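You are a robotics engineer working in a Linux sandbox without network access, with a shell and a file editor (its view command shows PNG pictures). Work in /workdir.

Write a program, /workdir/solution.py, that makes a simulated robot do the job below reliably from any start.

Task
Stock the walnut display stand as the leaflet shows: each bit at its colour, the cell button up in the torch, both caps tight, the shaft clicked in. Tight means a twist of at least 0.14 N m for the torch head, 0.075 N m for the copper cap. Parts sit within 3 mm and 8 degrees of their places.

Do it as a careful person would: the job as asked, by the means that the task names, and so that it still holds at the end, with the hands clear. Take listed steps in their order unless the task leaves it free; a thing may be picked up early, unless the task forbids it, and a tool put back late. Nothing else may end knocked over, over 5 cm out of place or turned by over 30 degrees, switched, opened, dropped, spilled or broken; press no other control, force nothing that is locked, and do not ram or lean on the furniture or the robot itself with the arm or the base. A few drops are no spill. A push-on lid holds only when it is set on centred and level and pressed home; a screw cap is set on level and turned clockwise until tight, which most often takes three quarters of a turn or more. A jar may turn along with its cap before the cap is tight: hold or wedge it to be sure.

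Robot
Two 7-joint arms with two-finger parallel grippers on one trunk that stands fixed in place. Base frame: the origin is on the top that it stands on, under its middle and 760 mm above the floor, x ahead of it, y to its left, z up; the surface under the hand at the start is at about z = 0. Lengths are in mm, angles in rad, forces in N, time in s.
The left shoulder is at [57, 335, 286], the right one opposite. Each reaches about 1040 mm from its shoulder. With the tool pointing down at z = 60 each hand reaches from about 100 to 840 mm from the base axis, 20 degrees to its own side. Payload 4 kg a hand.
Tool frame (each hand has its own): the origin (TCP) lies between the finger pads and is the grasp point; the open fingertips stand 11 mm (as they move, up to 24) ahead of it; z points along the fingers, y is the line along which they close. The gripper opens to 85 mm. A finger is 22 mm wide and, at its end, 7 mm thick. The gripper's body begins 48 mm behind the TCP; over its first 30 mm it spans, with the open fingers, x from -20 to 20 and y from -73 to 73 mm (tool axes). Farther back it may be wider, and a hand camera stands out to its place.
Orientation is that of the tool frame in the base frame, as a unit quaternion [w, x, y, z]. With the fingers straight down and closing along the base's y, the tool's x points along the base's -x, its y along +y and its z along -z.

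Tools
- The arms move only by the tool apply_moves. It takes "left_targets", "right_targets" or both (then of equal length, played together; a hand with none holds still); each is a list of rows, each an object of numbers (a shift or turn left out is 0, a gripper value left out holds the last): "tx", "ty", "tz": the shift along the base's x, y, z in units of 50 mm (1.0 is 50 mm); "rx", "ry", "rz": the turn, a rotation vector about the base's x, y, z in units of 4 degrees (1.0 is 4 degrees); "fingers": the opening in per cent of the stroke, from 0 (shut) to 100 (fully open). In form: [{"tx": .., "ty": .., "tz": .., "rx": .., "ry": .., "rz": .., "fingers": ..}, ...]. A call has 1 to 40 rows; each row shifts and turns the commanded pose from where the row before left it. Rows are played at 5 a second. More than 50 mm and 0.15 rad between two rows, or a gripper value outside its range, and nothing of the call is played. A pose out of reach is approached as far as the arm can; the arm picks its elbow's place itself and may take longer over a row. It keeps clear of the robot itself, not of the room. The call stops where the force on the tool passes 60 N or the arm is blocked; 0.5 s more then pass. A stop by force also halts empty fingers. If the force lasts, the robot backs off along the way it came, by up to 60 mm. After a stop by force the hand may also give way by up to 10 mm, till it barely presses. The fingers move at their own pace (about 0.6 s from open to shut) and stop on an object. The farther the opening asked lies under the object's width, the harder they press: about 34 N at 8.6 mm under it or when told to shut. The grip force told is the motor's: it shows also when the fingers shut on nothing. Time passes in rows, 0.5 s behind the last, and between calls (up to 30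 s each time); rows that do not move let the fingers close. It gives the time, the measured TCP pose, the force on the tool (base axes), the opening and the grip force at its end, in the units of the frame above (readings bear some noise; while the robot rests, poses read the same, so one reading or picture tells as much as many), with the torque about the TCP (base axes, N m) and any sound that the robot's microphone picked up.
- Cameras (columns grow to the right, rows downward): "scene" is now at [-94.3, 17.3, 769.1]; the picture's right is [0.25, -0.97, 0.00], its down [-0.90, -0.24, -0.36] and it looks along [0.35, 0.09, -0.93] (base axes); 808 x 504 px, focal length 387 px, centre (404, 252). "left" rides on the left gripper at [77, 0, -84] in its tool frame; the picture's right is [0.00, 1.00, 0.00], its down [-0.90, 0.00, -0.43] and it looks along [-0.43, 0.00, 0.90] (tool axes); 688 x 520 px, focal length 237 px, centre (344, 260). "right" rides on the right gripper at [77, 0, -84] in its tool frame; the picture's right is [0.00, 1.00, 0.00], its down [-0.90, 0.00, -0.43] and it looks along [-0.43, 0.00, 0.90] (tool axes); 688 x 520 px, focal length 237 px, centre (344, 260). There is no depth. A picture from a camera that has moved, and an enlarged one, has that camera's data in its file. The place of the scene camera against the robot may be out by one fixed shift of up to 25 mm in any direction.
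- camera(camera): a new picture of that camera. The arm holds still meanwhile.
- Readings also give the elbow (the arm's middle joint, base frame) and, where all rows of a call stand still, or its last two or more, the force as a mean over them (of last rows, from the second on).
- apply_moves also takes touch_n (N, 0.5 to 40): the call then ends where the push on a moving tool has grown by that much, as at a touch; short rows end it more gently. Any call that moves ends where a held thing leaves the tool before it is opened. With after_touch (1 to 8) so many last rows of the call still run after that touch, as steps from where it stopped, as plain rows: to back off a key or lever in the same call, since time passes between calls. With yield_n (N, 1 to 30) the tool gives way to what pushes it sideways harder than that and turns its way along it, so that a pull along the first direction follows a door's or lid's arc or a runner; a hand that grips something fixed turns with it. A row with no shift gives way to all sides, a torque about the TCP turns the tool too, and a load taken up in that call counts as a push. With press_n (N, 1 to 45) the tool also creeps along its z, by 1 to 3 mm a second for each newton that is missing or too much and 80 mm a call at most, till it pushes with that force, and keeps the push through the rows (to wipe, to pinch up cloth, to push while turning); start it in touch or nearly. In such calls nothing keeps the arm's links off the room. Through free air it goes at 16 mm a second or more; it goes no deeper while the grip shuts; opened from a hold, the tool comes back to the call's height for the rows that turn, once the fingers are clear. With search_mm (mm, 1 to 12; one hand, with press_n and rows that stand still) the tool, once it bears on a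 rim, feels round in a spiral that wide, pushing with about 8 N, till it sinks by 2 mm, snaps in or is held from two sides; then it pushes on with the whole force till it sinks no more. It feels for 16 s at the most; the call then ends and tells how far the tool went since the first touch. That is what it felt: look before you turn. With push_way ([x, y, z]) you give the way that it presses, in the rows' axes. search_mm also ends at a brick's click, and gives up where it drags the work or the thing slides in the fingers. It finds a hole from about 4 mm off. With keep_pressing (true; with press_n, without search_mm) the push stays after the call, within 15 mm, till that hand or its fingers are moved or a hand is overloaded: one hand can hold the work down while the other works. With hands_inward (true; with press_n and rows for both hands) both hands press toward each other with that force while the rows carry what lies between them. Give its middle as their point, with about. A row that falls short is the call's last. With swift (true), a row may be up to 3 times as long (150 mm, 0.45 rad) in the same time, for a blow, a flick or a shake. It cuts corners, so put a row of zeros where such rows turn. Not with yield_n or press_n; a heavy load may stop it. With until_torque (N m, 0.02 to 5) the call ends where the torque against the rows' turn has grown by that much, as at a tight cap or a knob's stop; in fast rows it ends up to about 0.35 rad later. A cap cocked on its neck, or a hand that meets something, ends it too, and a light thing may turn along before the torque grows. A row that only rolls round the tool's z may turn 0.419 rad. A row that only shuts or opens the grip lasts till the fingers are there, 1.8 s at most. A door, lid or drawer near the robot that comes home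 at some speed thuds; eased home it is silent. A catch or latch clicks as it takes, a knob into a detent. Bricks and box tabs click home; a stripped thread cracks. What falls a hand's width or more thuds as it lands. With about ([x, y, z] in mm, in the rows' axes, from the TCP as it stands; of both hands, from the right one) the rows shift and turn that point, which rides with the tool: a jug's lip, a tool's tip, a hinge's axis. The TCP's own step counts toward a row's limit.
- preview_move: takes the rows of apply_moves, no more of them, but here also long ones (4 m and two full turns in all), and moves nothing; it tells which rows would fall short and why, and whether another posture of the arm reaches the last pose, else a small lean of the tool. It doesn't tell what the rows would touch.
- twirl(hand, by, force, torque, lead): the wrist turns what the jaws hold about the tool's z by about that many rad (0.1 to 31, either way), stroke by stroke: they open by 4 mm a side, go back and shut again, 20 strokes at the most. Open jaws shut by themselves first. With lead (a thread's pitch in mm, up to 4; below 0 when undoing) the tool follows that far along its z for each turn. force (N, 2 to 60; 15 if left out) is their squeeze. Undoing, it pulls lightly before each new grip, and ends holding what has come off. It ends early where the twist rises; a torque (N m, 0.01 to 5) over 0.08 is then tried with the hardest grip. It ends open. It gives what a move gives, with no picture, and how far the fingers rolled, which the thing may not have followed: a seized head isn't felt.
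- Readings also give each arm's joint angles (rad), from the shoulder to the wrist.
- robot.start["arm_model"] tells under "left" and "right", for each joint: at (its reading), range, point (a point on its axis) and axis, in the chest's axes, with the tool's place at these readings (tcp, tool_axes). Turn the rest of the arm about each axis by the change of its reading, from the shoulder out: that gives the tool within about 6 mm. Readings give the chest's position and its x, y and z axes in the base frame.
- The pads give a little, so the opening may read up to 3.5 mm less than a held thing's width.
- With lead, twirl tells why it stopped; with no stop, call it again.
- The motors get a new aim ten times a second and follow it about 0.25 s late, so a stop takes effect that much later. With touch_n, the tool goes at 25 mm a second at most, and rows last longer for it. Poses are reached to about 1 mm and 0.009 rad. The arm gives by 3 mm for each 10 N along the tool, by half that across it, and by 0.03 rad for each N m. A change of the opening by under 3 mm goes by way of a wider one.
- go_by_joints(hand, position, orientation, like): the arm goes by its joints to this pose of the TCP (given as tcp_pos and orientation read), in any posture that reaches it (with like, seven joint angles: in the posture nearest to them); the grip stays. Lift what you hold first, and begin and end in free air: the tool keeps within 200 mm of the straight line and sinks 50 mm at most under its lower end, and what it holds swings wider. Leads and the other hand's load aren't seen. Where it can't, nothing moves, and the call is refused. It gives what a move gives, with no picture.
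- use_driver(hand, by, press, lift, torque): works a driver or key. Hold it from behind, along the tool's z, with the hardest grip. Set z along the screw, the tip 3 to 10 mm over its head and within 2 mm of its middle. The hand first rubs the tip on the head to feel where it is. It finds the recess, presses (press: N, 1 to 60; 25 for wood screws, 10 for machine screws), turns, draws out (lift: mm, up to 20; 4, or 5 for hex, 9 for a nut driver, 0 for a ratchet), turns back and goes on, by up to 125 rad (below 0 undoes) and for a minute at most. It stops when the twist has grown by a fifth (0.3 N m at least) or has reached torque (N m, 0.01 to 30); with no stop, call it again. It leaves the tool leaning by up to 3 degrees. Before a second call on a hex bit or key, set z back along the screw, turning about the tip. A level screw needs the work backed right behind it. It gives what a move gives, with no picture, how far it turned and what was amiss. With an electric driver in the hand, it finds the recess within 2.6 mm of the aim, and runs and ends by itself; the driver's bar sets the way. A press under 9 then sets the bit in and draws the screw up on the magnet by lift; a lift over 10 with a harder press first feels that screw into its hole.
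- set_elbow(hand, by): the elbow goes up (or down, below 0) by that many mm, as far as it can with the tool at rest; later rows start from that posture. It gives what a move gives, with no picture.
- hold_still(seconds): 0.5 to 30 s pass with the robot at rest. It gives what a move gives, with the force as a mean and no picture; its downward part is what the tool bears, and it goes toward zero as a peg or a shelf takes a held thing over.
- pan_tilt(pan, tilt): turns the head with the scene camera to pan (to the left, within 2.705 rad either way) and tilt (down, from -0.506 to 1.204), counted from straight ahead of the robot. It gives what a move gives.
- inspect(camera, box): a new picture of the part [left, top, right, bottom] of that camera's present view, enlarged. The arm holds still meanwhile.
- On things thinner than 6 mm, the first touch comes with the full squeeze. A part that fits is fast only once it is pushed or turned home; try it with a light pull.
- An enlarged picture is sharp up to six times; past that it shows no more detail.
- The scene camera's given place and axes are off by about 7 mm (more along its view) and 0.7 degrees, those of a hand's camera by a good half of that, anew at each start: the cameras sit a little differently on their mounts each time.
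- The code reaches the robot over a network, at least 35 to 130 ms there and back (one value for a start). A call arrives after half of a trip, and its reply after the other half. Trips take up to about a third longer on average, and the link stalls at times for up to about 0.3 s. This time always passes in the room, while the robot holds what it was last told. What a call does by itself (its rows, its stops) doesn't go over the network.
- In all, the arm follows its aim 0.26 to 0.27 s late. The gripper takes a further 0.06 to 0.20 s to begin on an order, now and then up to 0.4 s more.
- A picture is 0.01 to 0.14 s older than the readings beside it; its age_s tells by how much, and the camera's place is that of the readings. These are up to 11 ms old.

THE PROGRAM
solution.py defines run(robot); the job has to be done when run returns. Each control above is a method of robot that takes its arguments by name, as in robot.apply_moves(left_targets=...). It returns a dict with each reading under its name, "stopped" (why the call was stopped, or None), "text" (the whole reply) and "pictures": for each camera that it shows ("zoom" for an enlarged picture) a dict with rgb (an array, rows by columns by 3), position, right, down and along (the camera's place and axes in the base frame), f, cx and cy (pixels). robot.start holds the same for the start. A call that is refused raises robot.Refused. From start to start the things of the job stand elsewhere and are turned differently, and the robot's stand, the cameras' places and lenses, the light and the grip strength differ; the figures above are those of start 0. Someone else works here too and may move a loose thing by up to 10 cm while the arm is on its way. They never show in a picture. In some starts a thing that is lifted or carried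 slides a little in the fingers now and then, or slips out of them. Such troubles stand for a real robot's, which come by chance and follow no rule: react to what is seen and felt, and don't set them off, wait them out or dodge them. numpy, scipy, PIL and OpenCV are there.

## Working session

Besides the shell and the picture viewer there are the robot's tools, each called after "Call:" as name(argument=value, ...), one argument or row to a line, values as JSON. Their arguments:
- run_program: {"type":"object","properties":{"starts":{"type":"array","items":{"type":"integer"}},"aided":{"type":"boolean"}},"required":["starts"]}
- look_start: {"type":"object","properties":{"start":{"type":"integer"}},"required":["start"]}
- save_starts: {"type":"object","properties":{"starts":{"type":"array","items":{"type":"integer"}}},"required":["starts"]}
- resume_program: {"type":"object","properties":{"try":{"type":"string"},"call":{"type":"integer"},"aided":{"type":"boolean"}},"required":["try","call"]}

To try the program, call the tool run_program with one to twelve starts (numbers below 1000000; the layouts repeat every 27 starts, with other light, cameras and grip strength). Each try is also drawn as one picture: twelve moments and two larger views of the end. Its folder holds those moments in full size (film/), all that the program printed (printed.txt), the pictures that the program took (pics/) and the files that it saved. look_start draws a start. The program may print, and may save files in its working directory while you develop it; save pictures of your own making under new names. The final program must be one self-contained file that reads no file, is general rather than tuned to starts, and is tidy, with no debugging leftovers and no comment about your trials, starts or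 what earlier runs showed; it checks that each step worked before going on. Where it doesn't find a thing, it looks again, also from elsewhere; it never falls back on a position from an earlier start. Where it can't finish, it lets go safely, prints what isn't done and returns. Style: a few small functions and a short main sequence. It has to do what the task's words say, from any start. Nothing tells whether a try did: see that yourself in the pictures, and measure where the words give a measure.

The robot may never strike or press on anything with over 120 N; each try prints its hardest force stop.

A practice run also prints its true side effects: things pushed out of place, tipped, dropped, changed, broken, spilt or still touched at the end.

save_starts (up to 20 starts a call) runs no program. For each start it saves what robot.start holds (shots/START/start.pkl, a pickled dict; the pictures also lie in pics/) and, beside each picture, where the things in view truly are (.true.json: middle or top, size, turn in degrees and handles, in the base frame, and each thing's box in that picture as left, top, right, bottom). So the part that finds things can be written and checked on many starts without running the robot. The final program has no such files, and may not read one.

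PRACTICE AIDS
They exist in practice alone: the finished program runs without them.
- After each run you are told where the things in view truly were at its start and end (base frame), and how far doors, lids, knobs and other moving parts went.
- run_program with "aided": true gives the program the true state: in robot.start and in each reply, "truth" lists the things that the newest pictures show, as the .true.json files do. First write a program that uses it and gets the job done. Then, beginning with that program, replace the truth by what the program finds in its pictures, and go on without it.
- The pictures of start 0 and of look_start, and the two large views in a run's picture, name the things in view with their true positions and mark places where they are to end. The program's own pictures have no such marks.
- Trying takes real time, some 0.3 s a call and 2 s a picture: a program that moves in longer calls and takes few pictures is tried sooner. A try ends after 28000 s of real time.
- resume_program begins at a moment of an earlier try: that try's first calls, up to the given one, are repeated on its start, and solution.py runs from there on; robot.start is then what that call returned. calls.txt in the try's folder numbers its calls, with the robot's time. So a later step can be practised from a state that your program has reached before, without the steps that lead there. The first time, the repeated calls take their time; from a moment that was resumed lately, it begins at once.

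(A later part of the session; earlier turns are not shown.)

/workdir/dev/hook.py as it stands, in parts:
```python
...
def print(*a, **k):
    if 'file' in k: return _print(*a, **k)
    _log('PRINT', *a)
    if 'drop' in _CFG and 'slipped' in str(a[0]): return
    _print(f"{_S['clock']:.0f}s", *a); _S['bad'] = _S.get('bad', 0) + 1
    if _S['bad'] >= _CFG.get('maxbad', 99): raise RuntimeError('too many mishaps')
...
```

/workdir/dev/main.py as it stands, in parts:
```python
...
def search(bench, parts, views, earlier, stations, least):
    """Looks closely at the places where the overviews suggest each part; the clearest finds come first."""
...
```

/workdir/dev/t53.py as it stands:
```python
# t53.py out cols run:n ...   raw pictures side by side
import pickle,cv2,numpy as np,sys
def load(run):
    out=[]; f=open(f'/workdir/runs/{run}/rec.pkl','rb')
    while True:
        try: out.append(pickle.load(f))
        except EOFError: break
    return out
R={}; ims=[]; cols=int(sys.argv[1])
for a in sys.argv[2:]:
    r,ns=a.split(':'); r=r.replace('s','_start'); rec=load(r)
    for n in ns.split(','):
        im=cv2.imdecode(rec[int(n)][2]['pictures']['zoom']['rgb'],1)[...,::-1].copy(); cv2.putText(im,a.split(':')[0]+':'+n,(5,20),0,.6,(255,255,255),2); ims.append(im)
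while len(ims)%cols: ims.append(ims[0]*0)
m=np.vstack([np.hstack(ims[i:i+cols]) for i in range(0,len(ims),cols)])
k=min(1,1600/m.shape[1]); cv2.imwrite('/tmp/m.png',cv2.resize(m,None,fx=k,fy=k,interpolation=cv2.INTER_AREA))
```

```bash
cd /workdir/dev; W=150 ./lg 028_start158 338 366; echo ...;  W=150 ./lg 028_start158 386 428;  echo ...;  W=150 ./lg 028_start158 548 582
```

```text
[338 725.0] l 1 [287.3,224.6,49.5] F [0.0,0.8,-0.3] o 6.3 j7 0.4 
[339 726.2] l 3 [287.7,224.3,68.6] F [-0.4,0.8,-0.2] o 6.3 j7 0.5 
[340 730.4] l 14 [204.7,-43.0,118.5] F [-0.2,-0.7,0.0] o 6.3 j7 0.2 
[341 730.4] slide stand 0.72 (190.2,-13.5,0.0 y67.9 t0.0)
[341 730.4] refit bit rail 0.57 (195.7,-73.5,26.0 y67.8 t0.0)
[341 730.4] fit_roll fit_load blue bit 0.44 moved [ 0.05 -0.08 0.03] [ 0.03 -0.04 -0. ]
[341 730.4] take_aim (205.4,-43.1,72.5 y67.8 t179.9)
[342 732.4] l 6 {'touch_n': 5} [205.4,-42.2,87.8] F [0.5,-0.8,-0.6] o 6.3 j7 0.1 
[343 733.9] l 12 {'touch_n': 5} [205.3,-42.0,86.3] F [-0.3,-0.4,0.2] o 6.3 j7 0.1 @ 5: TOUCH
[344 734.7] l 1 [205.6,-42.0,88.1] F [0.2,-0.7,0.3] o 6.3 j7 0.1 
[345 735.9] l 3 {'touch_n': 3} [200.6,-40.2,88.1] F [-1.3,0.3,-0.6] o 6.3 j7 0.1 
[346 736.7] l 1 [205.2,-41.7,89.1] F [0.3,-0.7,-0.5] o 6.3 j7 0.1 
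[347 736.7] refit bit rail 0.49 (195.6,-73.2,26.0 y67.9 t0.0)
[347 736.7] fit_roll fit_load blue bit 0.38 moved [ 0.21 -0.08 -0.01] [ 0.08 0.24 -0. ]
[347 736.7] fit_swing blue bit moved [-5.36 -0. -0.42]
[347 736.7] take_aim (206.3,-40.0,72.2 z>-113 t169.2 r179)
[348 737.8] l 2 {'touch_n': 5} [206.1,-40.0,88.3] F [0.0,0.2,0.2] o 6.3 j7 0.2 
[349 739.6] l 13 {'touch_n': 5} [206.3,-40.0,85.6] F [0.8,0.1,0.9] o 6.3 j7 0.2 @ 6: TOUCH
[350 740.4] l 1 [206.6,-39.7,87.7] F [0.1,-0.7,-1.0] o 6.3 j7 0.2 
[351 741.8] l 4 {'touch_n': 3} [201.5,-38.1,87.3] F [0.2,0.5,0.2] o 6.3 j7 0.2 
[352 742.7] l 1 [206.4,-39.6,87.6] F [-0.1,-1.0,-0.5] o 6.3 j7 0.2 
[353 742.7] refit bit rail 0.49 (195.5,-73.1,26.0 y67.9 t0.0)
[353 742.7] fit_roll fit_load blue bit 0.36 moved [0.75 0.07 0.14] [-0.14 0.44 -0.03]
[353 742.7] fit_swing blue bit moved [ 2.29 -0. 0.24]
[353 742.7] take_aim (205.9,-40.6,72.4 y67.9 t174.3)
[354 743.8] l 1 {'touch_n': 5} [205.3,-40.7,89.2] F [-0.4,0.2,0.1] o 6.3 j7 0.2 
[355 745.6] l 13 {'touch_n': 5} [206.3,-40.9,85.7] F [0.4,0.6,0.5] o 6.3 j7 0.2 @ 6: TOUCH
[356 746.4] l 1 [205.8,-41.7,88.1] F [0.7,0.2,-0.7] o 6.3 j7 0.2 
[357 747.6] l 3 {'touch_n': 3} [201.6,-39.1,87.6] F [0.1,0.0,-0.1] o 6.3 j7 0.2 
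[358 748.4] l 1 [206.5,-40.5,87.2] F [-0.5,-0.4,0.1] o 6.3 j7 0.2 
[359 748.4] refit bit rail 0.52 (195.7,-73.5,26.0 y68.0 t0.0)
[359 748.4] fit_roll fit_load blue bit 0.38 moved [-0. 0.01 0.03] [-0.03 -0.06 -0. ]
[359 748.4] take_aim (206.0,-41.0,72.4 y68.0 t174.3)
[360 749.3] l 1 {'touch_n': 5} [205.4,-42.7,88.2] F [1.0,-0.5,0.4] o 6.3 j7 0.2 
[361 750.9] l 12 {'touch_n': 5} [205.2,-41.7,86.0] F [-0.5,-0.1,0.3] o 6.3 j7 0.2 @ 5: TOUCH
[362 751.7] l 1 [205.2,-42.1,88.2] F [0.8,0.3,-0.2] o 6.3 j7 0.2 
[363 753.1] l 4 {'touch_n': 3} [200.5,-40.0,88.8] F [0.7,0.5,-0.6] o 6.3 j7 0.2 
[364 753.9] l 1 [205.7,-41.7,87.2] F [0.2,-0.3,0.3] o 6.3 j7 0.2 
[365 753.9] refit bit rail 0.55 (195.6,-73.4,26.0 y68.0 t0.0)
[365 753.9] fit_roll fit_load blue bit 0.34 moved [-0.01 -0.05 -0. ] [0.02 0.04 0. ]
[365 753.9] fit_swing blue bit moved [-3.81 -0. -0.51]
[365 753.9] take_aim (206.6,-38.9,72.0 z>-112 t166.4 r-180)
[366 754.8] l 1 {'touch_n': 5} [207.2,-36.8,87.9] F [-1.4,-0.8,0.5] o 6.3 j7 0.3 
...
[386 775.7] l 1 [204.5,-43.7,88.1] F [-0.1,0.4,-0.7] o 6.3 j7 0.2 
[387 777.1] l 4 {'touch_n': 3} [199.4,-42.2,87.9] F [-0.2,1.0,-0.4] o 6.3 j7 0.2 
[388 777.9] l 1 [204.3,-43.6,87.9] F [-0.1,-0.4,-0.8] o 6.3 j7 0.2 
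[389 777.9] refit bit rail 0.50 (195.7,-73.5,26.0 y67.9 t0.0)
[389 777.9] fit_roll fit_load blue bit 0.31 moved [-0.22 -0.05 -0.1 ] [0.01 0.16 0. ]
[389 777.9] fit_swing blue bit moved [-2.05 -0. -0.07]
[389 777.9] take_aim (206.1,-40.8,72.2 y67.9 t173.9)
[390 779.0] l 2 {'touch_n': 5} [207.0,-38.8,88.6] F [-0.2,-0.8,-1.0] o 6.3 j7 0.2 
[391 781.7] l 13 {'touch_n': 5} [206.8,-39.1,77.1] F [-0.1,-1.3,-1.6] o 6.3 j7 0.2 @ 10: TOUCH
[392 783.1] l 4 {'touch_n': 10} [206.8,-39.6,73.9] F [-1.7,-2.0,8.7] o 6.3 j7 0.2 
[392 783.1] insert blue bit True off [1.44 3.5 1.45] depth 13
[393 784.5] l 1 [206.7,-39.5,73.8] F [0.7,0.9,0.2] o 15.9 j7 0.2 
[394 786.1] l 5 [207.6,-37.9,139.7] F [1.0,-0.2,0.4] o 15.9 j7 0.3 
[395 786.1] refit blue bit 0.50 (205.4,-42.9,29.0 y-111.7 t0.0)
[395 786.1] ===== white bit
[397 786.1] plan_move white bit left cost 3.3 pick(255.1,179.7,50.5 z>150 t165.0 r0) put(211.3,-28.5,74.5 z>68 t165.0 r0) span 6.4 to bit rail drop 0
[398 790.1] l 13 [255.4,180.5,124.7] F [-0.2,-0.1,0.4] o 36.2 j7 -0.3 
[400 790.1] slide grey tray 0.61 (272.6,224.2,0.0 y-89.9 t0.0)
[400 790.1] support ['white bit'] 0.48
[401 792.5] l 8 {'touch_n': 6} [255.7,180.7,88.8] F [-0.2,0.4,-0.5] o 14.8 j7 -0.4 
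[402 794.7] l 8 {'touch_n': 4} [256.0,181.0,49.0] F [-0.1,-0.1,-0.1] o 14.8 j7 -0.4 
[403 795.7] l 1 [256.3,181.0,49.0] F [0.6,-0.4,0.1] o 6.3 j7 -0.5 
[404 796.9] l 3 [255.7,181.2,69.4] F [0.0,-0.1,0.1] o 6.3 j7 -0.4 
[405 800.3] l 14 [212.4,-28.0,117.0] F [0.5,0.8,-0.6] o 6.3 j7 0.1 
[406 800.3] slide stand 0.67 (190.2,-13.7,0.0 y68.0 t0.0)
[406 800.3] refit bit rail 0.52 (195.7,-73.6,26.0 y68.0 t0.0)
[406 800.3] fit_roll fit_load white bit 0.42 moved [-0.63 -0.22 -1.53] [ 0.13 -0.04 -0.04]
[406 800.3] take_aim (211.0,-28.9,71.8 z>68 t165.0 r1)
[407 802.5] l 7 {'touch_n': 5} [212.2,-27.7,87.2] F [0.0,0.6,0.7] o 6.3 j7 0.0 
[408 804.0] l 12 {'touch_n': 5} [212.2,-28.2,85.5] F [0.3,0.1,-0.2] o 6.3 j7 0.0 @ 5: TOUCH
[409 804.8] l 1 [212.2,-28.2,87.7] F [0.1,0.0,0.2] o 6.3 j7 0.0 
[410 806.0] l 3 {'touch_n': 3} [207.4,-25.6,87.7] F [0.0,-1.0,0.5] o 6.3 j7 0.0 
[411 806.8] l 1 [212.2,-28.4,87.8] F [-0.3,-0.7,0.6] o 6.3 j7 0.0 
[412 806.8] refit bit rail 0.55 (195.4,-73.5,26.0 y67.8 t0.0)
[412 806.8] fit_roll fit_load white bit 0.17 moved [ 0.12 -0.01 -0.01] [ 0. 0.05 -0. ]
[412 806.8] fit_swing white bit moved [ 3.21 -0. -0.91]
[412 806.8] take_aim (210.1,-30.4,71.2 z>68 t158.1 r0)
[413 807.7] l 1 {'touch_n': 5} [209.3,-30.2,87.4] F [0.0,0.7,0.2] o 6.3 j7 0.0 
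[414 809.5] l 13 {'touch_n': 5} [209.7,-30.2,84.8] F [-0.3,-0.2,1.0] o 6.3 j7 0.0 @ 6: TOUCH
[415 810.3] l 1 [210.2,-29.4,86.4] F [0.4,-0.5,0.8] o 6.3 j7 0.0 
[416 811.5] l 3 {'touch_n': 3} [206.1,-28.7,86.3] F [-1.5,0.3,-0.5] o 6.3 j7 0.0 
[417 812.3] l 1 [210.0,-30.4,86.5] F [1.0,-0.7,0.6] o 6.3 j7 0.0 
[418 812.3] refit bit rail 0.57 (195.2,-73.7,26.0 y67.8 t0.0)
[418 812.3] fit_roll fit_load white bit 0.07 moved [-0.25 0. -0.01] [-0. -0.05 0. ]
[418 812.3] fit_swing white bit moved [-5.49 0. 1.27]
[418 812.3] take_aim (211.0,-28.0,72.0 z>69 t169.8 r1)
[419 813.4] l 2 {'touch_n': 5} [210.5,-28.1,88.2] F [-0.1,0.4,0.8] o 6.3 j7 0.1 
[420 815.2] l 13 {'touch_n': 5} [210.8,-28.1,85.8] F [-1.1,-0.3,1.0] o 6.3 j7 0.1 @ 6: TOUCH
[421 816.0] l 1 [210.7,-27.7,87.8] F [0.4,-0.7,-0.2] o 6.3 j7 0.1 
[422 817.2] l 3 {'touch_n': 3} [207.4,-26.5,87.6] F [-0.4,-0.2,0.1] o 6.3 j7 0.1 
[423 818.0] l 1 [210.7,-28.0,87.3] F [0.1,0.4,-0.1] o 6.3 j7 0.1 
[424 818.0] refit bit rail 0.50 (195.7,-73.6,26.0 y68.0 t0.0)
[424 818.0] fit_roll fit_load white bit 0.12 moved [-0. 0.13 0. ] [ 0.01 -0. -0. ]
[424 818.0] fit_swing white bit moved [ 2.28 0. -0.38]
[424 818.0] take_aim (211.0,-29.1,71.7 z>69 t165.1 r1)
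[425 818.9] l 1 {'touch_n': 5} [210.1,-30.1,87.8] F [0.2,0.5,0.5] o 6.3 j7 0.1 
[426 820.5] l 12 {'touch_n': 5} [210.2,-30.3,85.4] F [-0.8,-0.5,0.9] o 6.3 j7 0.1 @ 5: TOUCH
[427 821.3] l 1 [210.3,-30.4,87.8] F [-0.4,0.4,0.7] o 6.3 j7 0.1 
[428 822.7] l 4 {'touch_n': 3} [206.4,-28.4,88.2] F [0.2,-0.3,-0.5] o 6.3 j7 0.0 
...
[548 940.8] refit bit rail 0.71 (195.5,-73.7,26.0 y67.8 t0.0)
[548 940.8] fit_roll fit_load white bit 0.18 moved [-0.23 0.02 -0. ] [-0.02 -0.06 0.01]
[548 940.8] take_aim (209.4,-32.9,70.7 z>68 t153.2 r1)
[548 940.8] insert white bit False off [ 2.15 2.44 13.42] depth 13
[549 941.7] l 1 [211.8,-29.5,95.8] F [-0.3,0.9,0.0] o 6.3 j7 0.1 
[550 945.2] l 14 [258.5,177.3,91.9] F [0.1,0.2,0.1] o 6.3 j7 -0.3 
[551 945.2] slide grey tray 0.63 (274.3,226.0,0.0 y-89.8 t0.0)
[551 945.2] fit_roll fit_load white bit 0.53 moved [-1.69 -0.01 -3.02] [-0.02 -0.09 0.01]
[551 945.2] take_aim (260.7,179.2,43.3 z>151 t153.3 r1)
[552 947.3] l 7 {'touch_n': 5} [260.7,178.5,60.3] F [-0.3,0.0,2.4] o 6.3 j7 -0.3 
[553 948.7] l 13 {'touch_n': 5} [260.9,178.5,60.4] F [0.3,0.6,1.5] o 6.3 j7 -0.3 @ 4: TOUCH
[554 949.5] l 1 [260.3,179.3,61.8] F [0.5,1.0,0.0] o 6.3 j7 -0.3 
[555 950.6] l 3 {'touch_n': 3} [257.6,175.0,61.8] F [0.7,0.5,-0.4] o 6.3 j7 -0.3 
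[556 951.4] l 1 [260.7,178.4,62.9] F [-0.2,0.0,-0.5] o 6.3 j7 -0.3 
[557 951.4] fit_roll fit_load white bit 0.38 moved [-0.06 -0.01 0. ] [ 0.01 0.01 -0. ]
[557 951.4] fit_swing white bit moved [-4.18 0. 1.27]
[557 951.4] take_aim (258.8,180.3,48.0 z>151 t162.1 r1)
[558 952.5] l 2 {'touch_n': 5} [258.7,180.4,64.1] F [0.0,-0.2,0.3] o 6.3 j7 -0.3 
[559 955.4] l 12 {'touch_n': 5} [258.6,180.4,48.3] F [0.1,-1.2,0.5] o 6.3 j7 -0.3 @ 11: TOUCH
[559 955.4] insert white bit True off [-2.06 1.19 5.04] depth 13.3
[560 956.9] l 1 [258.6,180.5,48.2] F [-0.7,0.8,-0.1] o 16.1 j7 -0.3 
[561 958.7] l 6 [259.6,180.1,126.4] F [0.0,-0.2,0.6] o 16.1 j7 -0.2 
[561 958.7] PRINT white bit: the white bit does not go in
[562 963.0] l 11 [289.5,519.2,330.5] F [0.2,0.2,0.2] o 16.1 j7 1.2 
[564 963.0] plan_move white bit right cost 4.8 pick(252.4,184.0,48.5 y-89.8 t180.0) put(213.0,-24.2,72.5 y-112.2 t180.0) span 6.3 to bit rail drop 0
[565 967.9] r 20 [251.1,184.1,125.2] F [-0.4,0.1,-0.5] o 35.5 j7 -0.1 
[567 967.9] slide grey tray 0.69 (273.4,226.3,0.0 y-89.8 t0.0)
[567 967.9] support ['white bit'] 0.52
[568 970.4] r 8 {'touch_n': 6} [250.7,184.0,87.1] F [-0.6,1.1,0.2] o 15.6 j7 -0.1 
[569 972.6] r 8 {'touch_n': 4} [251.3,184.7,48.3] F [0.3,-0.2,1.1] o 15.6 j7 -0.1 
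[570 973.6] r 1 [251.8,185.1,48.6] F [-0.1,0.4,-0.7] o 6.3 j7 -0.1 
[571 974.8] r 3 [251.8,185.0,69.3] F [0.5,-0.4,-0.1] o 6.3 j7 -0.1 
[572 977.9] r 12 [212.6,-23.8,117.5] F [-0.7,-1.0,-0.8] o 6.3 j7 -0.4 
[573 977.9] slide stand 0.71 (190.3,-13.3,0.0 y67.8 t0.0)
[573 977.9] refit bit rail 0.51 (195.4,-73.4,26.0 y67.6 t0.0)
[573 977.9] fit_roll fit_load white bit 0.41 moved [-0.58 0.09 -0.08] [-0.01 -0.2 -0. ]
[573 977.9] take_aim (213.3,-23.1,72.3 y-112.4 t179.8)
[574 979.8] r 6 {'touch_n': 5} [213.4,-23.6,87.5] F [0.8,0.2,-0.2] o 6.3 j7 -0.4 
[575 982.7] r 12 {'touch_n': 5} [213.3,-23.3,72.4] F [-0.1,0.5,0.8] o 6.3 j7 -0.5 @ 11: TOUCH
[575 982.7] insert white bit True off [-0. -0.16 0.12] depth 13
[576 983.9] r 1 [213.4,-23.4,72.3] F [0.2,0.6,0.1] o 16.1 j7 -0.5 
[577 985.5] r 5 [212.8,-23.4,142.4] F [-0.7,-0.7,-0.1] o 16.1 j7 -0.3 
[578 985.5] refit white bit 0.60 (213.0,-24.4,29.0 y-111.0 t0.0)
[578 985.5] ===== compass
[579 989.9] r 15 [290.2,-521.5,329.9] F [0.2,-0.3,1.0] o 16.1 j7 1.2 
[581 989.9] plan_move compass left cost 7.5 pick(216.8,-221.1,51.1 y-45.0 t180.0) put(233.4,21.0,58.1 y112.8 t180.0) span 44.0 to stand drop 0
[582 996.6] l 26 [216.5,-221.3,123.8] F [-0.1,0.4,-0.7] o 73.5 j7 2.2 
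```

```bash
cd /workdir/dev; python3 t53.py 3 028s158:341,347,365,406,412,418; cat > t55.py <<'E'
import re,glob,sys,numpy as np
for f in sorted(sum((glob.glob(f'/workdir/runs/{r}_start*/log.txt') for r in sys.argv[1:]),[])):
    ev=[]
    for l in open(f):
        m=re.search(r'^\[ *(\d+).*fit_load ([a-z ]+) ([\d.]+) moved \[([^\]]*)\]',l)
        if m: ev.append(f'{m[3]}')
        m=re.search(r'fit_swing ([a-z ]+) moved \[([^\]]*)\]',l)
        if m: ev[-1]+='(%+.1f)'%float(m[2].split()[0])
        m=re.search(r'^\[ *(\d+).*(insert|set_on) ([a-z ]+) (True|False) off \[([^\]]*)\]',l)
        if m:
            if any('(' in e for e in ev) or len(ev)>2: print(f.split('/')[3].replace('_start','s'),m[1],m[3],m[4],' '.join(ev))
            ev=[]
        if 'PRINT' in l: ev=[]
E
python3 t55.py 019 020 021 022 023 024 025 026 028 | cut -c1-220 | head -70
```

```text
019s0 330 cell False 0.64 0.63 0.63 0.59 0.60
019s0 364 cell False 0.27 0.41 0.40 0.39 0.34
019s0 454 copper cap True 0.31 0.42 0.42 0.41
019s20 374 copper cap True 0.45 0.48 0.58 0.56
019s5 216 cell False 0.53 0.57 0.62 0.62 0.59
019s5 236 cell False 0.46 0.51 0.48 0.48 0.48
019s6 179 copper cap True 0.58 0.52 0.51
019s6 211 torch head True 0.52 0.60 0.61 0.62
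020s55 102 torch barrel False 0.25 0.52(-0.7) 0.47(-0.5) 0.45(-1.5) 0.47(-1.5) 0.46(-1.5) 0.45(-1.0) 0.44(-1.2) 0.43(-0.8) 0.42 0.44(-0.5)
020s55 136 torch barrel False 0.30 0.42(-0.5) 0.42(-0.5) 0.41 0.44(-0.5) 0.40(-0.5) 0.41(-0.2) 0.42(-0.5) 0.45(-0.8) 0.41(-0.8) 0.38
020s55 299 copper cap False 0.64 0.54 0.50 0.48 0.50 0.50 0.47 0.49 0.53 0.50 0.52
020s55 333 copper cap False 0.52 0.49 0.53 0.51 0.54 0.52 0.52 0.51 0.51 0.53 0.52
020s55 592 pen False 0.57 0.54 0.54 0.51 0.51 0.54 0.54 0.54 0.53 0.54 0.49
020s55 626 pen False 0.52 0.52 0.53 0.51 0.52 0.55 0.52 0.51 0.54 0.54 0.48(+0.2)
020s61 369 blue bit True 0.35 0.33(-4.3) 0.28(-1.3) 0.32(+2.3) 0.36(-2.0) 0.28(+1.0) 0.37(+1.3) 0.30(-4.1) 0.28(+3.8) 0.39
020s63 195 copper cap False 0.37 0.44 0.47 0.45 0.44 0.46 0.47 0.45 0.49 0.48 0.45
020s63 229 copper cap False 0.49 0.47 0.47 0.48 0.45 0.50 0.43 0.46 0.48 0.50 0.50
020s65 163 copper cap True 0.52 0.50 0.54 0.54 0.59
020s65 218 torch head False 0.39 0.38 0.37 0.41 0.41 0.41 0.42 0.40 0.41 0.44 0.42
020s65 229 torch head True 0.43 0.46 0.47
020s65 318 torch head False 0.49 0.33 0.37 0.38 0.39 0.36 0.38 0.42 0.39 0.41 0.37
020s65 350 torch head True 0.49 0.36 0.45 0.41 0.41 0.42 0.45 0.44 0.40 0.42
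023s66 342 red bit True 0.38 0.47 0.47
023s73 104 driver handle True 0.43 0.53(-0.2) 0.55 0.56
023s75 245 copper capsule True 0.46 0.56(-5.0)
023s75 267 cell True 0.79 0.74 0.61(-0.9)
023s75 475 orange bit True 0.37 0.49(-1.2) 0.55
023s77 290 orange bit True 0.57 0.44(-0.7)
023s77 350 green bit True 0.40 0.42(-0.8)
023s77 371 blue bit True 0.41 0.45(-0.5)
023s78 422 blue bit True 0.40 0.28(-5.1) 0.34(+0.5) 0.37 0.37 0.38 0.34(+2.8) 0.26(-4.6) 0.33(+4.6) 0.24 0.28(-4.6)
023s79 216 copper capsule False 0.54 0.60(-0.7) 0.65 0.66 0.64(-2.0) 0.60 0.61 0.63 0.62 0.61 0.62
023s79 250 copper capsule False 0.61 0.60 0.63 0.62 0.61 0.65 0.61 0.62 0.62 0.59 0.62
023s79 591 blue bit True 0.56 0.59 0.59
023s79 613 white bit True 0.59 0.68 0.69
024s101 217 extension shaft True 0.36 0.36 0.40
024s101 364 orange bit True 0.24 0.26(+0.4) 0.31 0.28 0.17(-0.4) 0.34(-1.2) 0.31(-0.8) 0.33 0.33(-0.2) 0.33(-1.1) 0.37 0.29
024s101 395 yellow bit True 0.52 0.54(-2.1) 0.50 0.57 0.55 0.54
024s101 430 blue bit True 0.37 0.55(-0.7)
024s102 204 copper capsule False 0.27 0.32(-2.1) 0.32(-0.7) 0.30 0.38(-0.9) 0.33 0.38(-0.9) 0.37 0.36(-0.9) 0.32 0.33(-0.9) 0.37(-0.9) 0.34
024s102 245 copper capsule False 0.34 0.35 0.31 0.32 0.31(-0.6) 0.30 0.29 0.26 0.22 0.23 0.27 0.24 0.25
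024s67 94 driver handle True 0.50 0.55(-0.8) 0.56
024s68 381 white bit True 0.34 0.38(-2.8) 0.38 0.45 0.43 0.44 0.40(+1.3)
024s72 311 pry bar True 0.58 0.57(-0.8)
024s72 400 red bit True 0.21 0.29(+0.5)
024s72 517 white bit False 0.47 0.41(-2.8) 0.30 0.36 0.39 0.34(+1.5) 0.34 0.39 0.33 0.37 0.35 0.32 0.35
024s84 403 white bit True 0.33 0.43(-2.3)
024s98 72 torch barrel True 0.59 0.46(-0.8)
025s110 117 bit rail True 0.43 0.55 0.56 0.58
026s136 95 torch barrel True 0.47 0.54(-3.4) 0.47 0.50(-0.5) 0.47 0.48(-0.7) 0.50 0.50(-0.2) 0.53(-0.2) 0.46(-0.2)
026s136 347 yellow bit True 0.50 0.54(-0.9)
026s136 399 white bit True 0.40 0.42(-2.0)
026s139 312 pry bar False 0.55 0.00 0.00 0.00 0.00 0.00 0.00 0.00 0.00 0.00 0.00 0.00 0.00
026s139 340 pry bar False 0.58 0.61(+1.0) 0.58(-1.0) 0.60 0.60 0.60 0.61 0.60 0.61 0.60 0.60(+1.2) 0.60 0.60
026s139 368 pry bar False 0.66 0.68 0.67 0.66 0.66 0.65 0.66 0.69 0.66 0.70 0.69 0.70 0.70
026s139 396 pry bar False 0.67 0.68 0.68 0.69 0.66 0.65 0.66 0.67 0.66 0.64 0.68 0.69 0.65
026s140 78 torch barrel True 0.58 0.46(-0.8)
026s140 321 red bit True 0.17 0.28 0.30(+0.2) 0.25(+0.2) 0.28(+0.5) 0.19 0.15(+1.8) 0.24 0.26(+1.5) 0.24(-1.3) 0.23(-3.3)
026s142 317 yellow bit True 0.51 0.57 0.56
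026s142 369 white bit True 0.48 0.43(-3.0)
026s145 283 red bit True 0.44 0.37(-2.2) 0.46 0.47(+0.7) 0.45 0.44
026s154 78 torch barrel True 0.57 0.53(-0.8) 0.52(-0.2) 0.54
026s157 362 white bit True 0.33 0.39(-0.3)
026s158 273 red bit False 0.20 0.22(+0.8) 0.30 0.40(-0.2)
028s139 363 green bit True 0.29 0.43(-0.5)
028s158 392 blue bit True 0.44 0.38(-5.4) 0.36(+2.3) 0.38 0.34(-3.8) 0.34(+5.1) 0.31(-4.1) 0.37(+4.3) 0.31(-2.0)
028s158 472 white bit False 0.42 0.17(+3.2) 0.07(-5.5) 0.12(+2.3) 0.09(-0.8) 0.13(+4.7) 0.16 0.17(+1.7) 0.18 0.13 0.08 0.09
028s158 548 white bit False 0.34 0.14 0.09 0.07 0.08 0.09 0.14 0.04 0.12 0.14 0.08 0.18
028s158 559 white bit True 0.53 0.38(-4.2)
028s165 253 pen True 0.72 0.71(-1.5)
```

View /tmp/m.png

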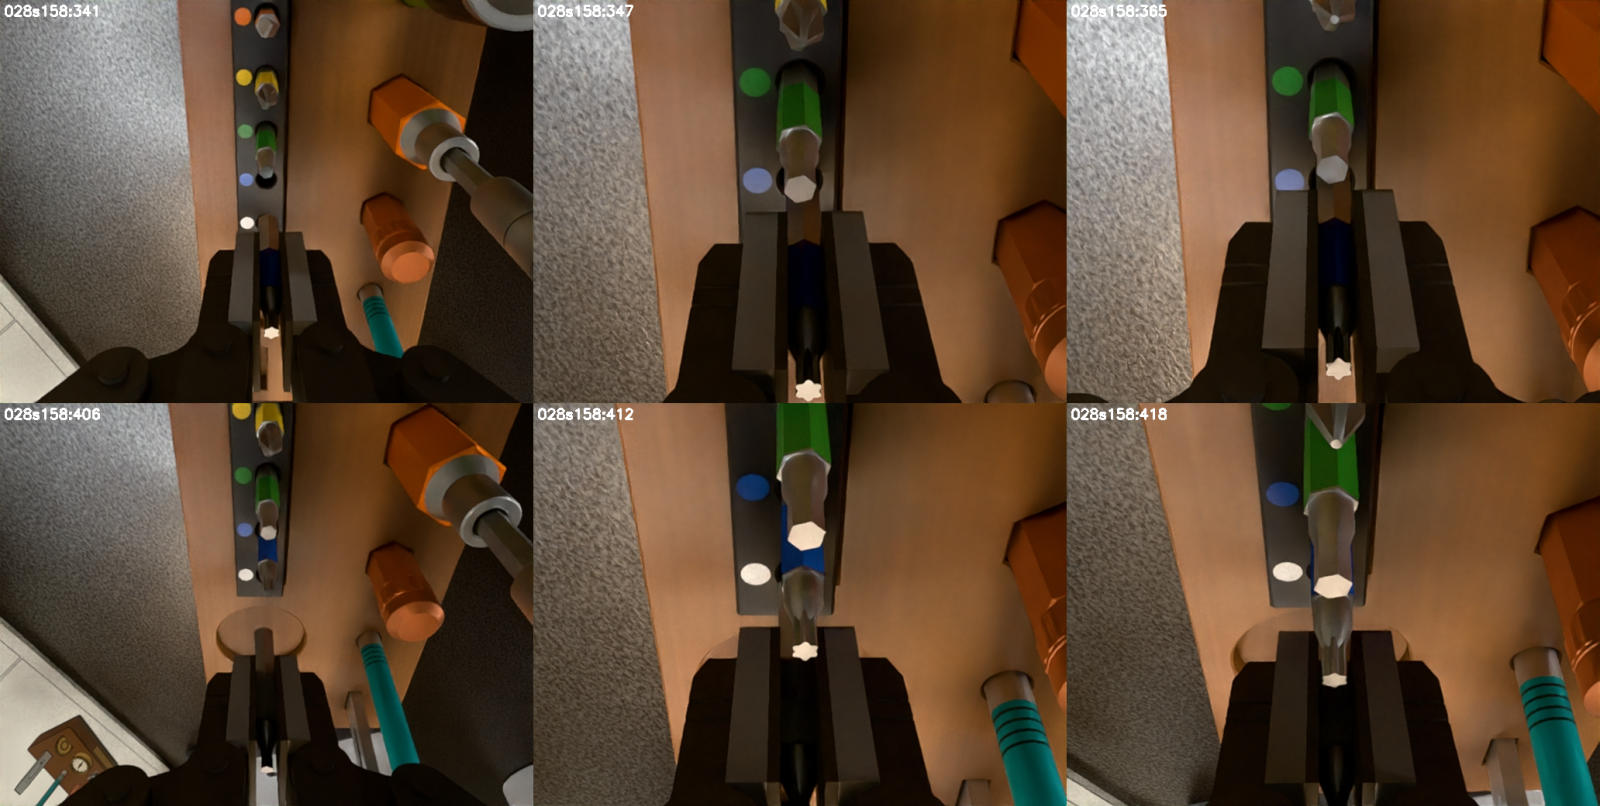

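```bash
cd /workdir/dev; grep -n PRINT ../runs/028_start{170,168,139}/log.txt | cut -c1-150; n=$(grep "PRINT pry" ../runs/028_start170/log.txt | cut -c2-4); W=170 ./lg 028_start170 $((n-9)) $((n+45)) | grep -v " [lr] [0-9]* \[" | head -40;  n=$(grep "PRINT copper caps" ../runs/028_start168/log.txt | cut -c2-4); W=260 ./lg 028_start168 $((n-16)) $((n+6))
```

```text
../runs/028_start170/log.txt:271:[226  561.0] PRINT pry bar: the pry bar was missed by the fingers
../runs/028_start170/log.txt:525:[433  880.0] PRINT The stand is stocked.
../runs/028_start168/log.txt:186:[151  349.1] PRINT copper capsule: the left hand cannot get there
../runs/028_start168/log.txt:625:[493 1036.9] PRINT token: the token slipped out of the fingers
../runs/028_start168/log.txt:672:[538 1146.2] PRINT The stand is stocked.
../runs/028_start139/log.txt:159:[132  239.6] PRINT copper cap: the copper cap slipped out of the fingers
../runs/028_start139/log.txt:533:[431  850.0] PRINT The stand is stocked.
[217 550.2] refit pen 0.70 (274.6,-3.2,10.0 y-66.0 t0.0)
[217 550.2] ===== pry bar
[219 550.2] plan_move pry bar right cost 2.5 pick(335.2,-251.6,77.5 z>-90 t165.0 r0) put(270.3,-51.9,82.5 z>-95 t165.0 r0) span 6.0 to stand drop 0
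[222 553.5] slide beige tray 0.71 (273.4,-204.6,0.0 y-89.8 t0.0)
[222 553.5] support ['pry bar'] 0.64
[223 555.2] r 2 {'touch_n': 6} [334.8,-250.3,138.7] F [-0.1,-0.2,0.7] o 14.2 j7 0.8 
[224 558.4] r 13 {'touch_n': 4} [335.5,-250.8,80.1] F [-0.3,1.1,0.5] o 14.2 j7 0.7 
[226 561.0] PRINT pry bar: the pry bar was missed by the fingers
[226 561.0] --- survey pry bar
[238 580.6] slide stand 0.35 (250.3,46.6,0.0 y-95.1 t0.0)
[238 580.6] slide beige tray 0.55 (272.9,-205.2,0.0 y-89.8 t0.0)
[238 580.6] slide grey tray 0.42 (257.6,275.8,0.0 y-88.2 t0.0)
[238 580.6] slide leaflet 0.40 (380.1,50.0,0.0 y-90.0 t0.0)
[238 580.6] leads_for pry bar [[335,-255,55],[348,-183,20],[239,-268,22],[305,-141,27]]
[239 594.0] l go_by 0 [210.3,329.7,389.5] F [0.3,-0.8,0.7] o 85.2 j7 2.8 
[240 602.0] r go_by 0 [209.8,-329.0,389.8] F [-0.5,0.5,0.4] o 85.0 j7 2.8 
[251 613.4] l go_by 0 [339.7,189.8,389.5] F [0.5,-0.3,-0.5] o 85.2 j7 2.7 
[252 618.1] r go_by 0 [340.2,-189.9,390.4] F [-0.6,0.7,0.6] o 85.0 j7 2.7 
[258 618.1] examine pry bar 0.46 sup 0.54 views 3 (335.5,-255.3,5.5 y-89.9 t0.2)
[258 618.1] examine pry bar 0.37 sup 0.37 views 4 (348.9,-233.2,17.6 z>90 t90.1 r-79)
[258 618.1] examine pry bar 0.30 sup 0.33 views 3 (190.0,-269.1,18.0 z>0 t89.9 r-75)
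[258 618.1] examine pry bar 0.33 sup 0.34 views 5 (345.4,-141.5,17.1 z>180 t90.5 r-119)
[258 618.1] settle pry bar beige tray (335.1,-255.0,5.0 y-89.8 t0.0)
[261 632.6] plan_move pry bar left cost 5.0 pick(335.1,-255.0,75.5 y90.2 t180.0) put(269.3,-55.5,80.5 y84.9 t180.0) span 6.0 to stand drop 0
[264 636.0] slide beige tray 0.63 (273.7,-204.4,0.0 y-89.9 t0.0)
[264 636.0] support ['pry bar'] 0.55
[265 637.7] l 2 {'touch_n': 6} [337.1,-254.3,138.4] F [0.4,0.2,-0.1] o 14.4 j7 0.6 
[266 640.9] l 13 {'touch_n': 4} [336.1,-253.9,76.1] F [0.5,-0.3,-0.3] o 14.4 j7 0.6 
[270 645.9] slide stand 0.68 (251.2,46.7,0.0 y-94.9 t0.0)
[270 645.9] fit_roll fit_load pry bar 0.50 moved [ 0.73 -0.09 0.01] [ 0.03 0.38 -0. ]
[270 645.9] take_aim (270.5,-54.8,80.9 y85.1 t179.6)
[271 647.9] l 6 {'touch_n': 5} [270.4,-55.1,105.4] F [-0.3,-0.4,-0.7] o 5.9 j7 0.9 
[135 309.3] support ['copper capsule'] 0.27
[135 309.3] refit copper capsule 0.55 (178.9,-201.4,8.5 z>156 t90.0 r-150)
[135 309.3] refit copper capsule 0.29 (176.9,-204.3,9.8 z>152 t90.0 r-120)
[135 309.3] refit copper capsule 0.54 (135.3,-182.3,8.5 z>-24 t90.0 r-30)
[135 309.3] refit copper capsule 0.32 (132.9,-184.9,9.8 z>-24 t90.0 r-0)
[135 309.3] refit_loose copper capsule 0.55 (178.9,-201.4,8.5 z>156 t90.0 r-150)
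[136 313.6] l 15 {'touch_n': 6} [154.8,-191.5,50.8] F [0.3,0.6,0.4] o 29.1 j7 0.9 
[137 315.2] l 5 {'touch_n': 4} [155.3,-191.8,27.3] F [-0.4,-0.5,-0.1] o 29.1 j7 0.9 
[138 316.2] l 1 [156.3,-191.6,27.8] F [-0.2,-0.5,-0.5] o 19.4 j7 0.9 
[139 317.4] l 3 [156.2,-191.2,47.7] F [-0.2,0.1,0.1] o 19.4 j7 0.9 
[140 320.1] l 27 [147.1,-94.3,162.1] F [0.5,0.0,-0.4] o 19.4 j7 1.6 left hand out of reach,approached as far as the arm can: row 10 (row 10: the arm would meet the robot's body; short by 15.0 mm and 0.122 rad)
[141 321.4] l 3 [148.4,-94.1,251.9] F [-0.5,0.2,-1.2] o 19.4 j7 1.8 
[141 321.4] REFUSED go_by_joints it found no way there; nothing moved
[142 327.6] l 27 [288.7,518.8,400.2] F [-0.2,0.8,-0.9] o 19.4 j7 1.2 
[143 328.9] l go_by 0 [289.9,519.2,400.2] F [-0.1,-0.1,0.4] o 19.4 j7 1.2 
[144 334.8] l 18 [195.4,296.9,287.5] F [0.6,1.3,0.0] o 19.4 j7 -0.4 left hand out of reach,approached as far as the arm can: row 9 (row 9: the arm would meet the robot's body; short by 21.0 mm and 0.052 rad)
[145 335.9] l 2 [196.4,297.4,356.5] F [0.0,-0.6,-0.9] o 19.4 j7 -0.4 
[145 335.9] REFUSED go_by_joints it found no way there; nothing moved
[146 341.9] l 25 [154.4,-191.7,60.2] F [-0.6,1.3,-0.4] o 19.4 j7 0.9 
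[147 341.9] fit_roll fit_load copper capsule 0.46 moved [ 0.5 0.05 -0.09] [-0.02 -0.02 0.01]
[147 341.9] take_aim (155.9,-191.4,27.7 z>-24 t155.0 r-0)
[148 344.4] l 6 {'touch_n': 5} [155.1,-191.2,30.4] F [-0.4,-0.7,-0.7] o 19.4 j7 0.9 
[149 346.0] l 7 {'touch_n': 5} [155.0,-191.5,27.5] F [0.7,-0.4,0.4] o 19.4 j7 0.9 @ 5: TOUCH
[150 347.0] l 1 [155.1,-191.5,27.4] F [-0.2,-1.0,-0.4] o 29.4 j7 0.9 
[151 349.1] l 7 [156.1,-191.1,127.8] F [0.2,0.3,0.2] o 29.4 j7 1.0 
[151 349.1] PRINT copper capsule: the left hand cannot get there
[153 349.1] plan_move copper capsule left cost 29.5 pick(138.7,-183.7,27.9 z>-24 t165.0 r-0) put(150.0,126.6,27.9 z>90 t165.0 r0) span 19.6 to None drop 0
[154 377.0] l 2 [138.9,-183.7,127.0] F [0.2,-0.5,-0.2] o 49.1 j7 1.1 
[156 377.0] support ['copper capsule'] 0.24
[156 377.0] refit copper capsule 0.55 (177.1,-201.4,8.5 z>156 t90.0 r-150)
[156 377.0] refit copper capsule 0.28 (174.6,-205.3,9.8 z>150 t90.0 r-120)
[156 377.0] refit copper capsule 0.53 (133.7,-181.9,8.5 z>-24 t90.0 r-30)
[156 377.0] refit copper capsule 0.26 (131.3,-183.1,9.8 z>-28 t90.0 r-0)
[156 377.0] refit_loose copper capsule 0.55 (177.1,-201.4,8.5 z>156 t90.0 r-150)
[157 381.5] l 16 {'touch_n': 6} [136.7,-184.0,51.2] F [0.4,0.1,0.6] o 29.0 j7 1.0 
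```

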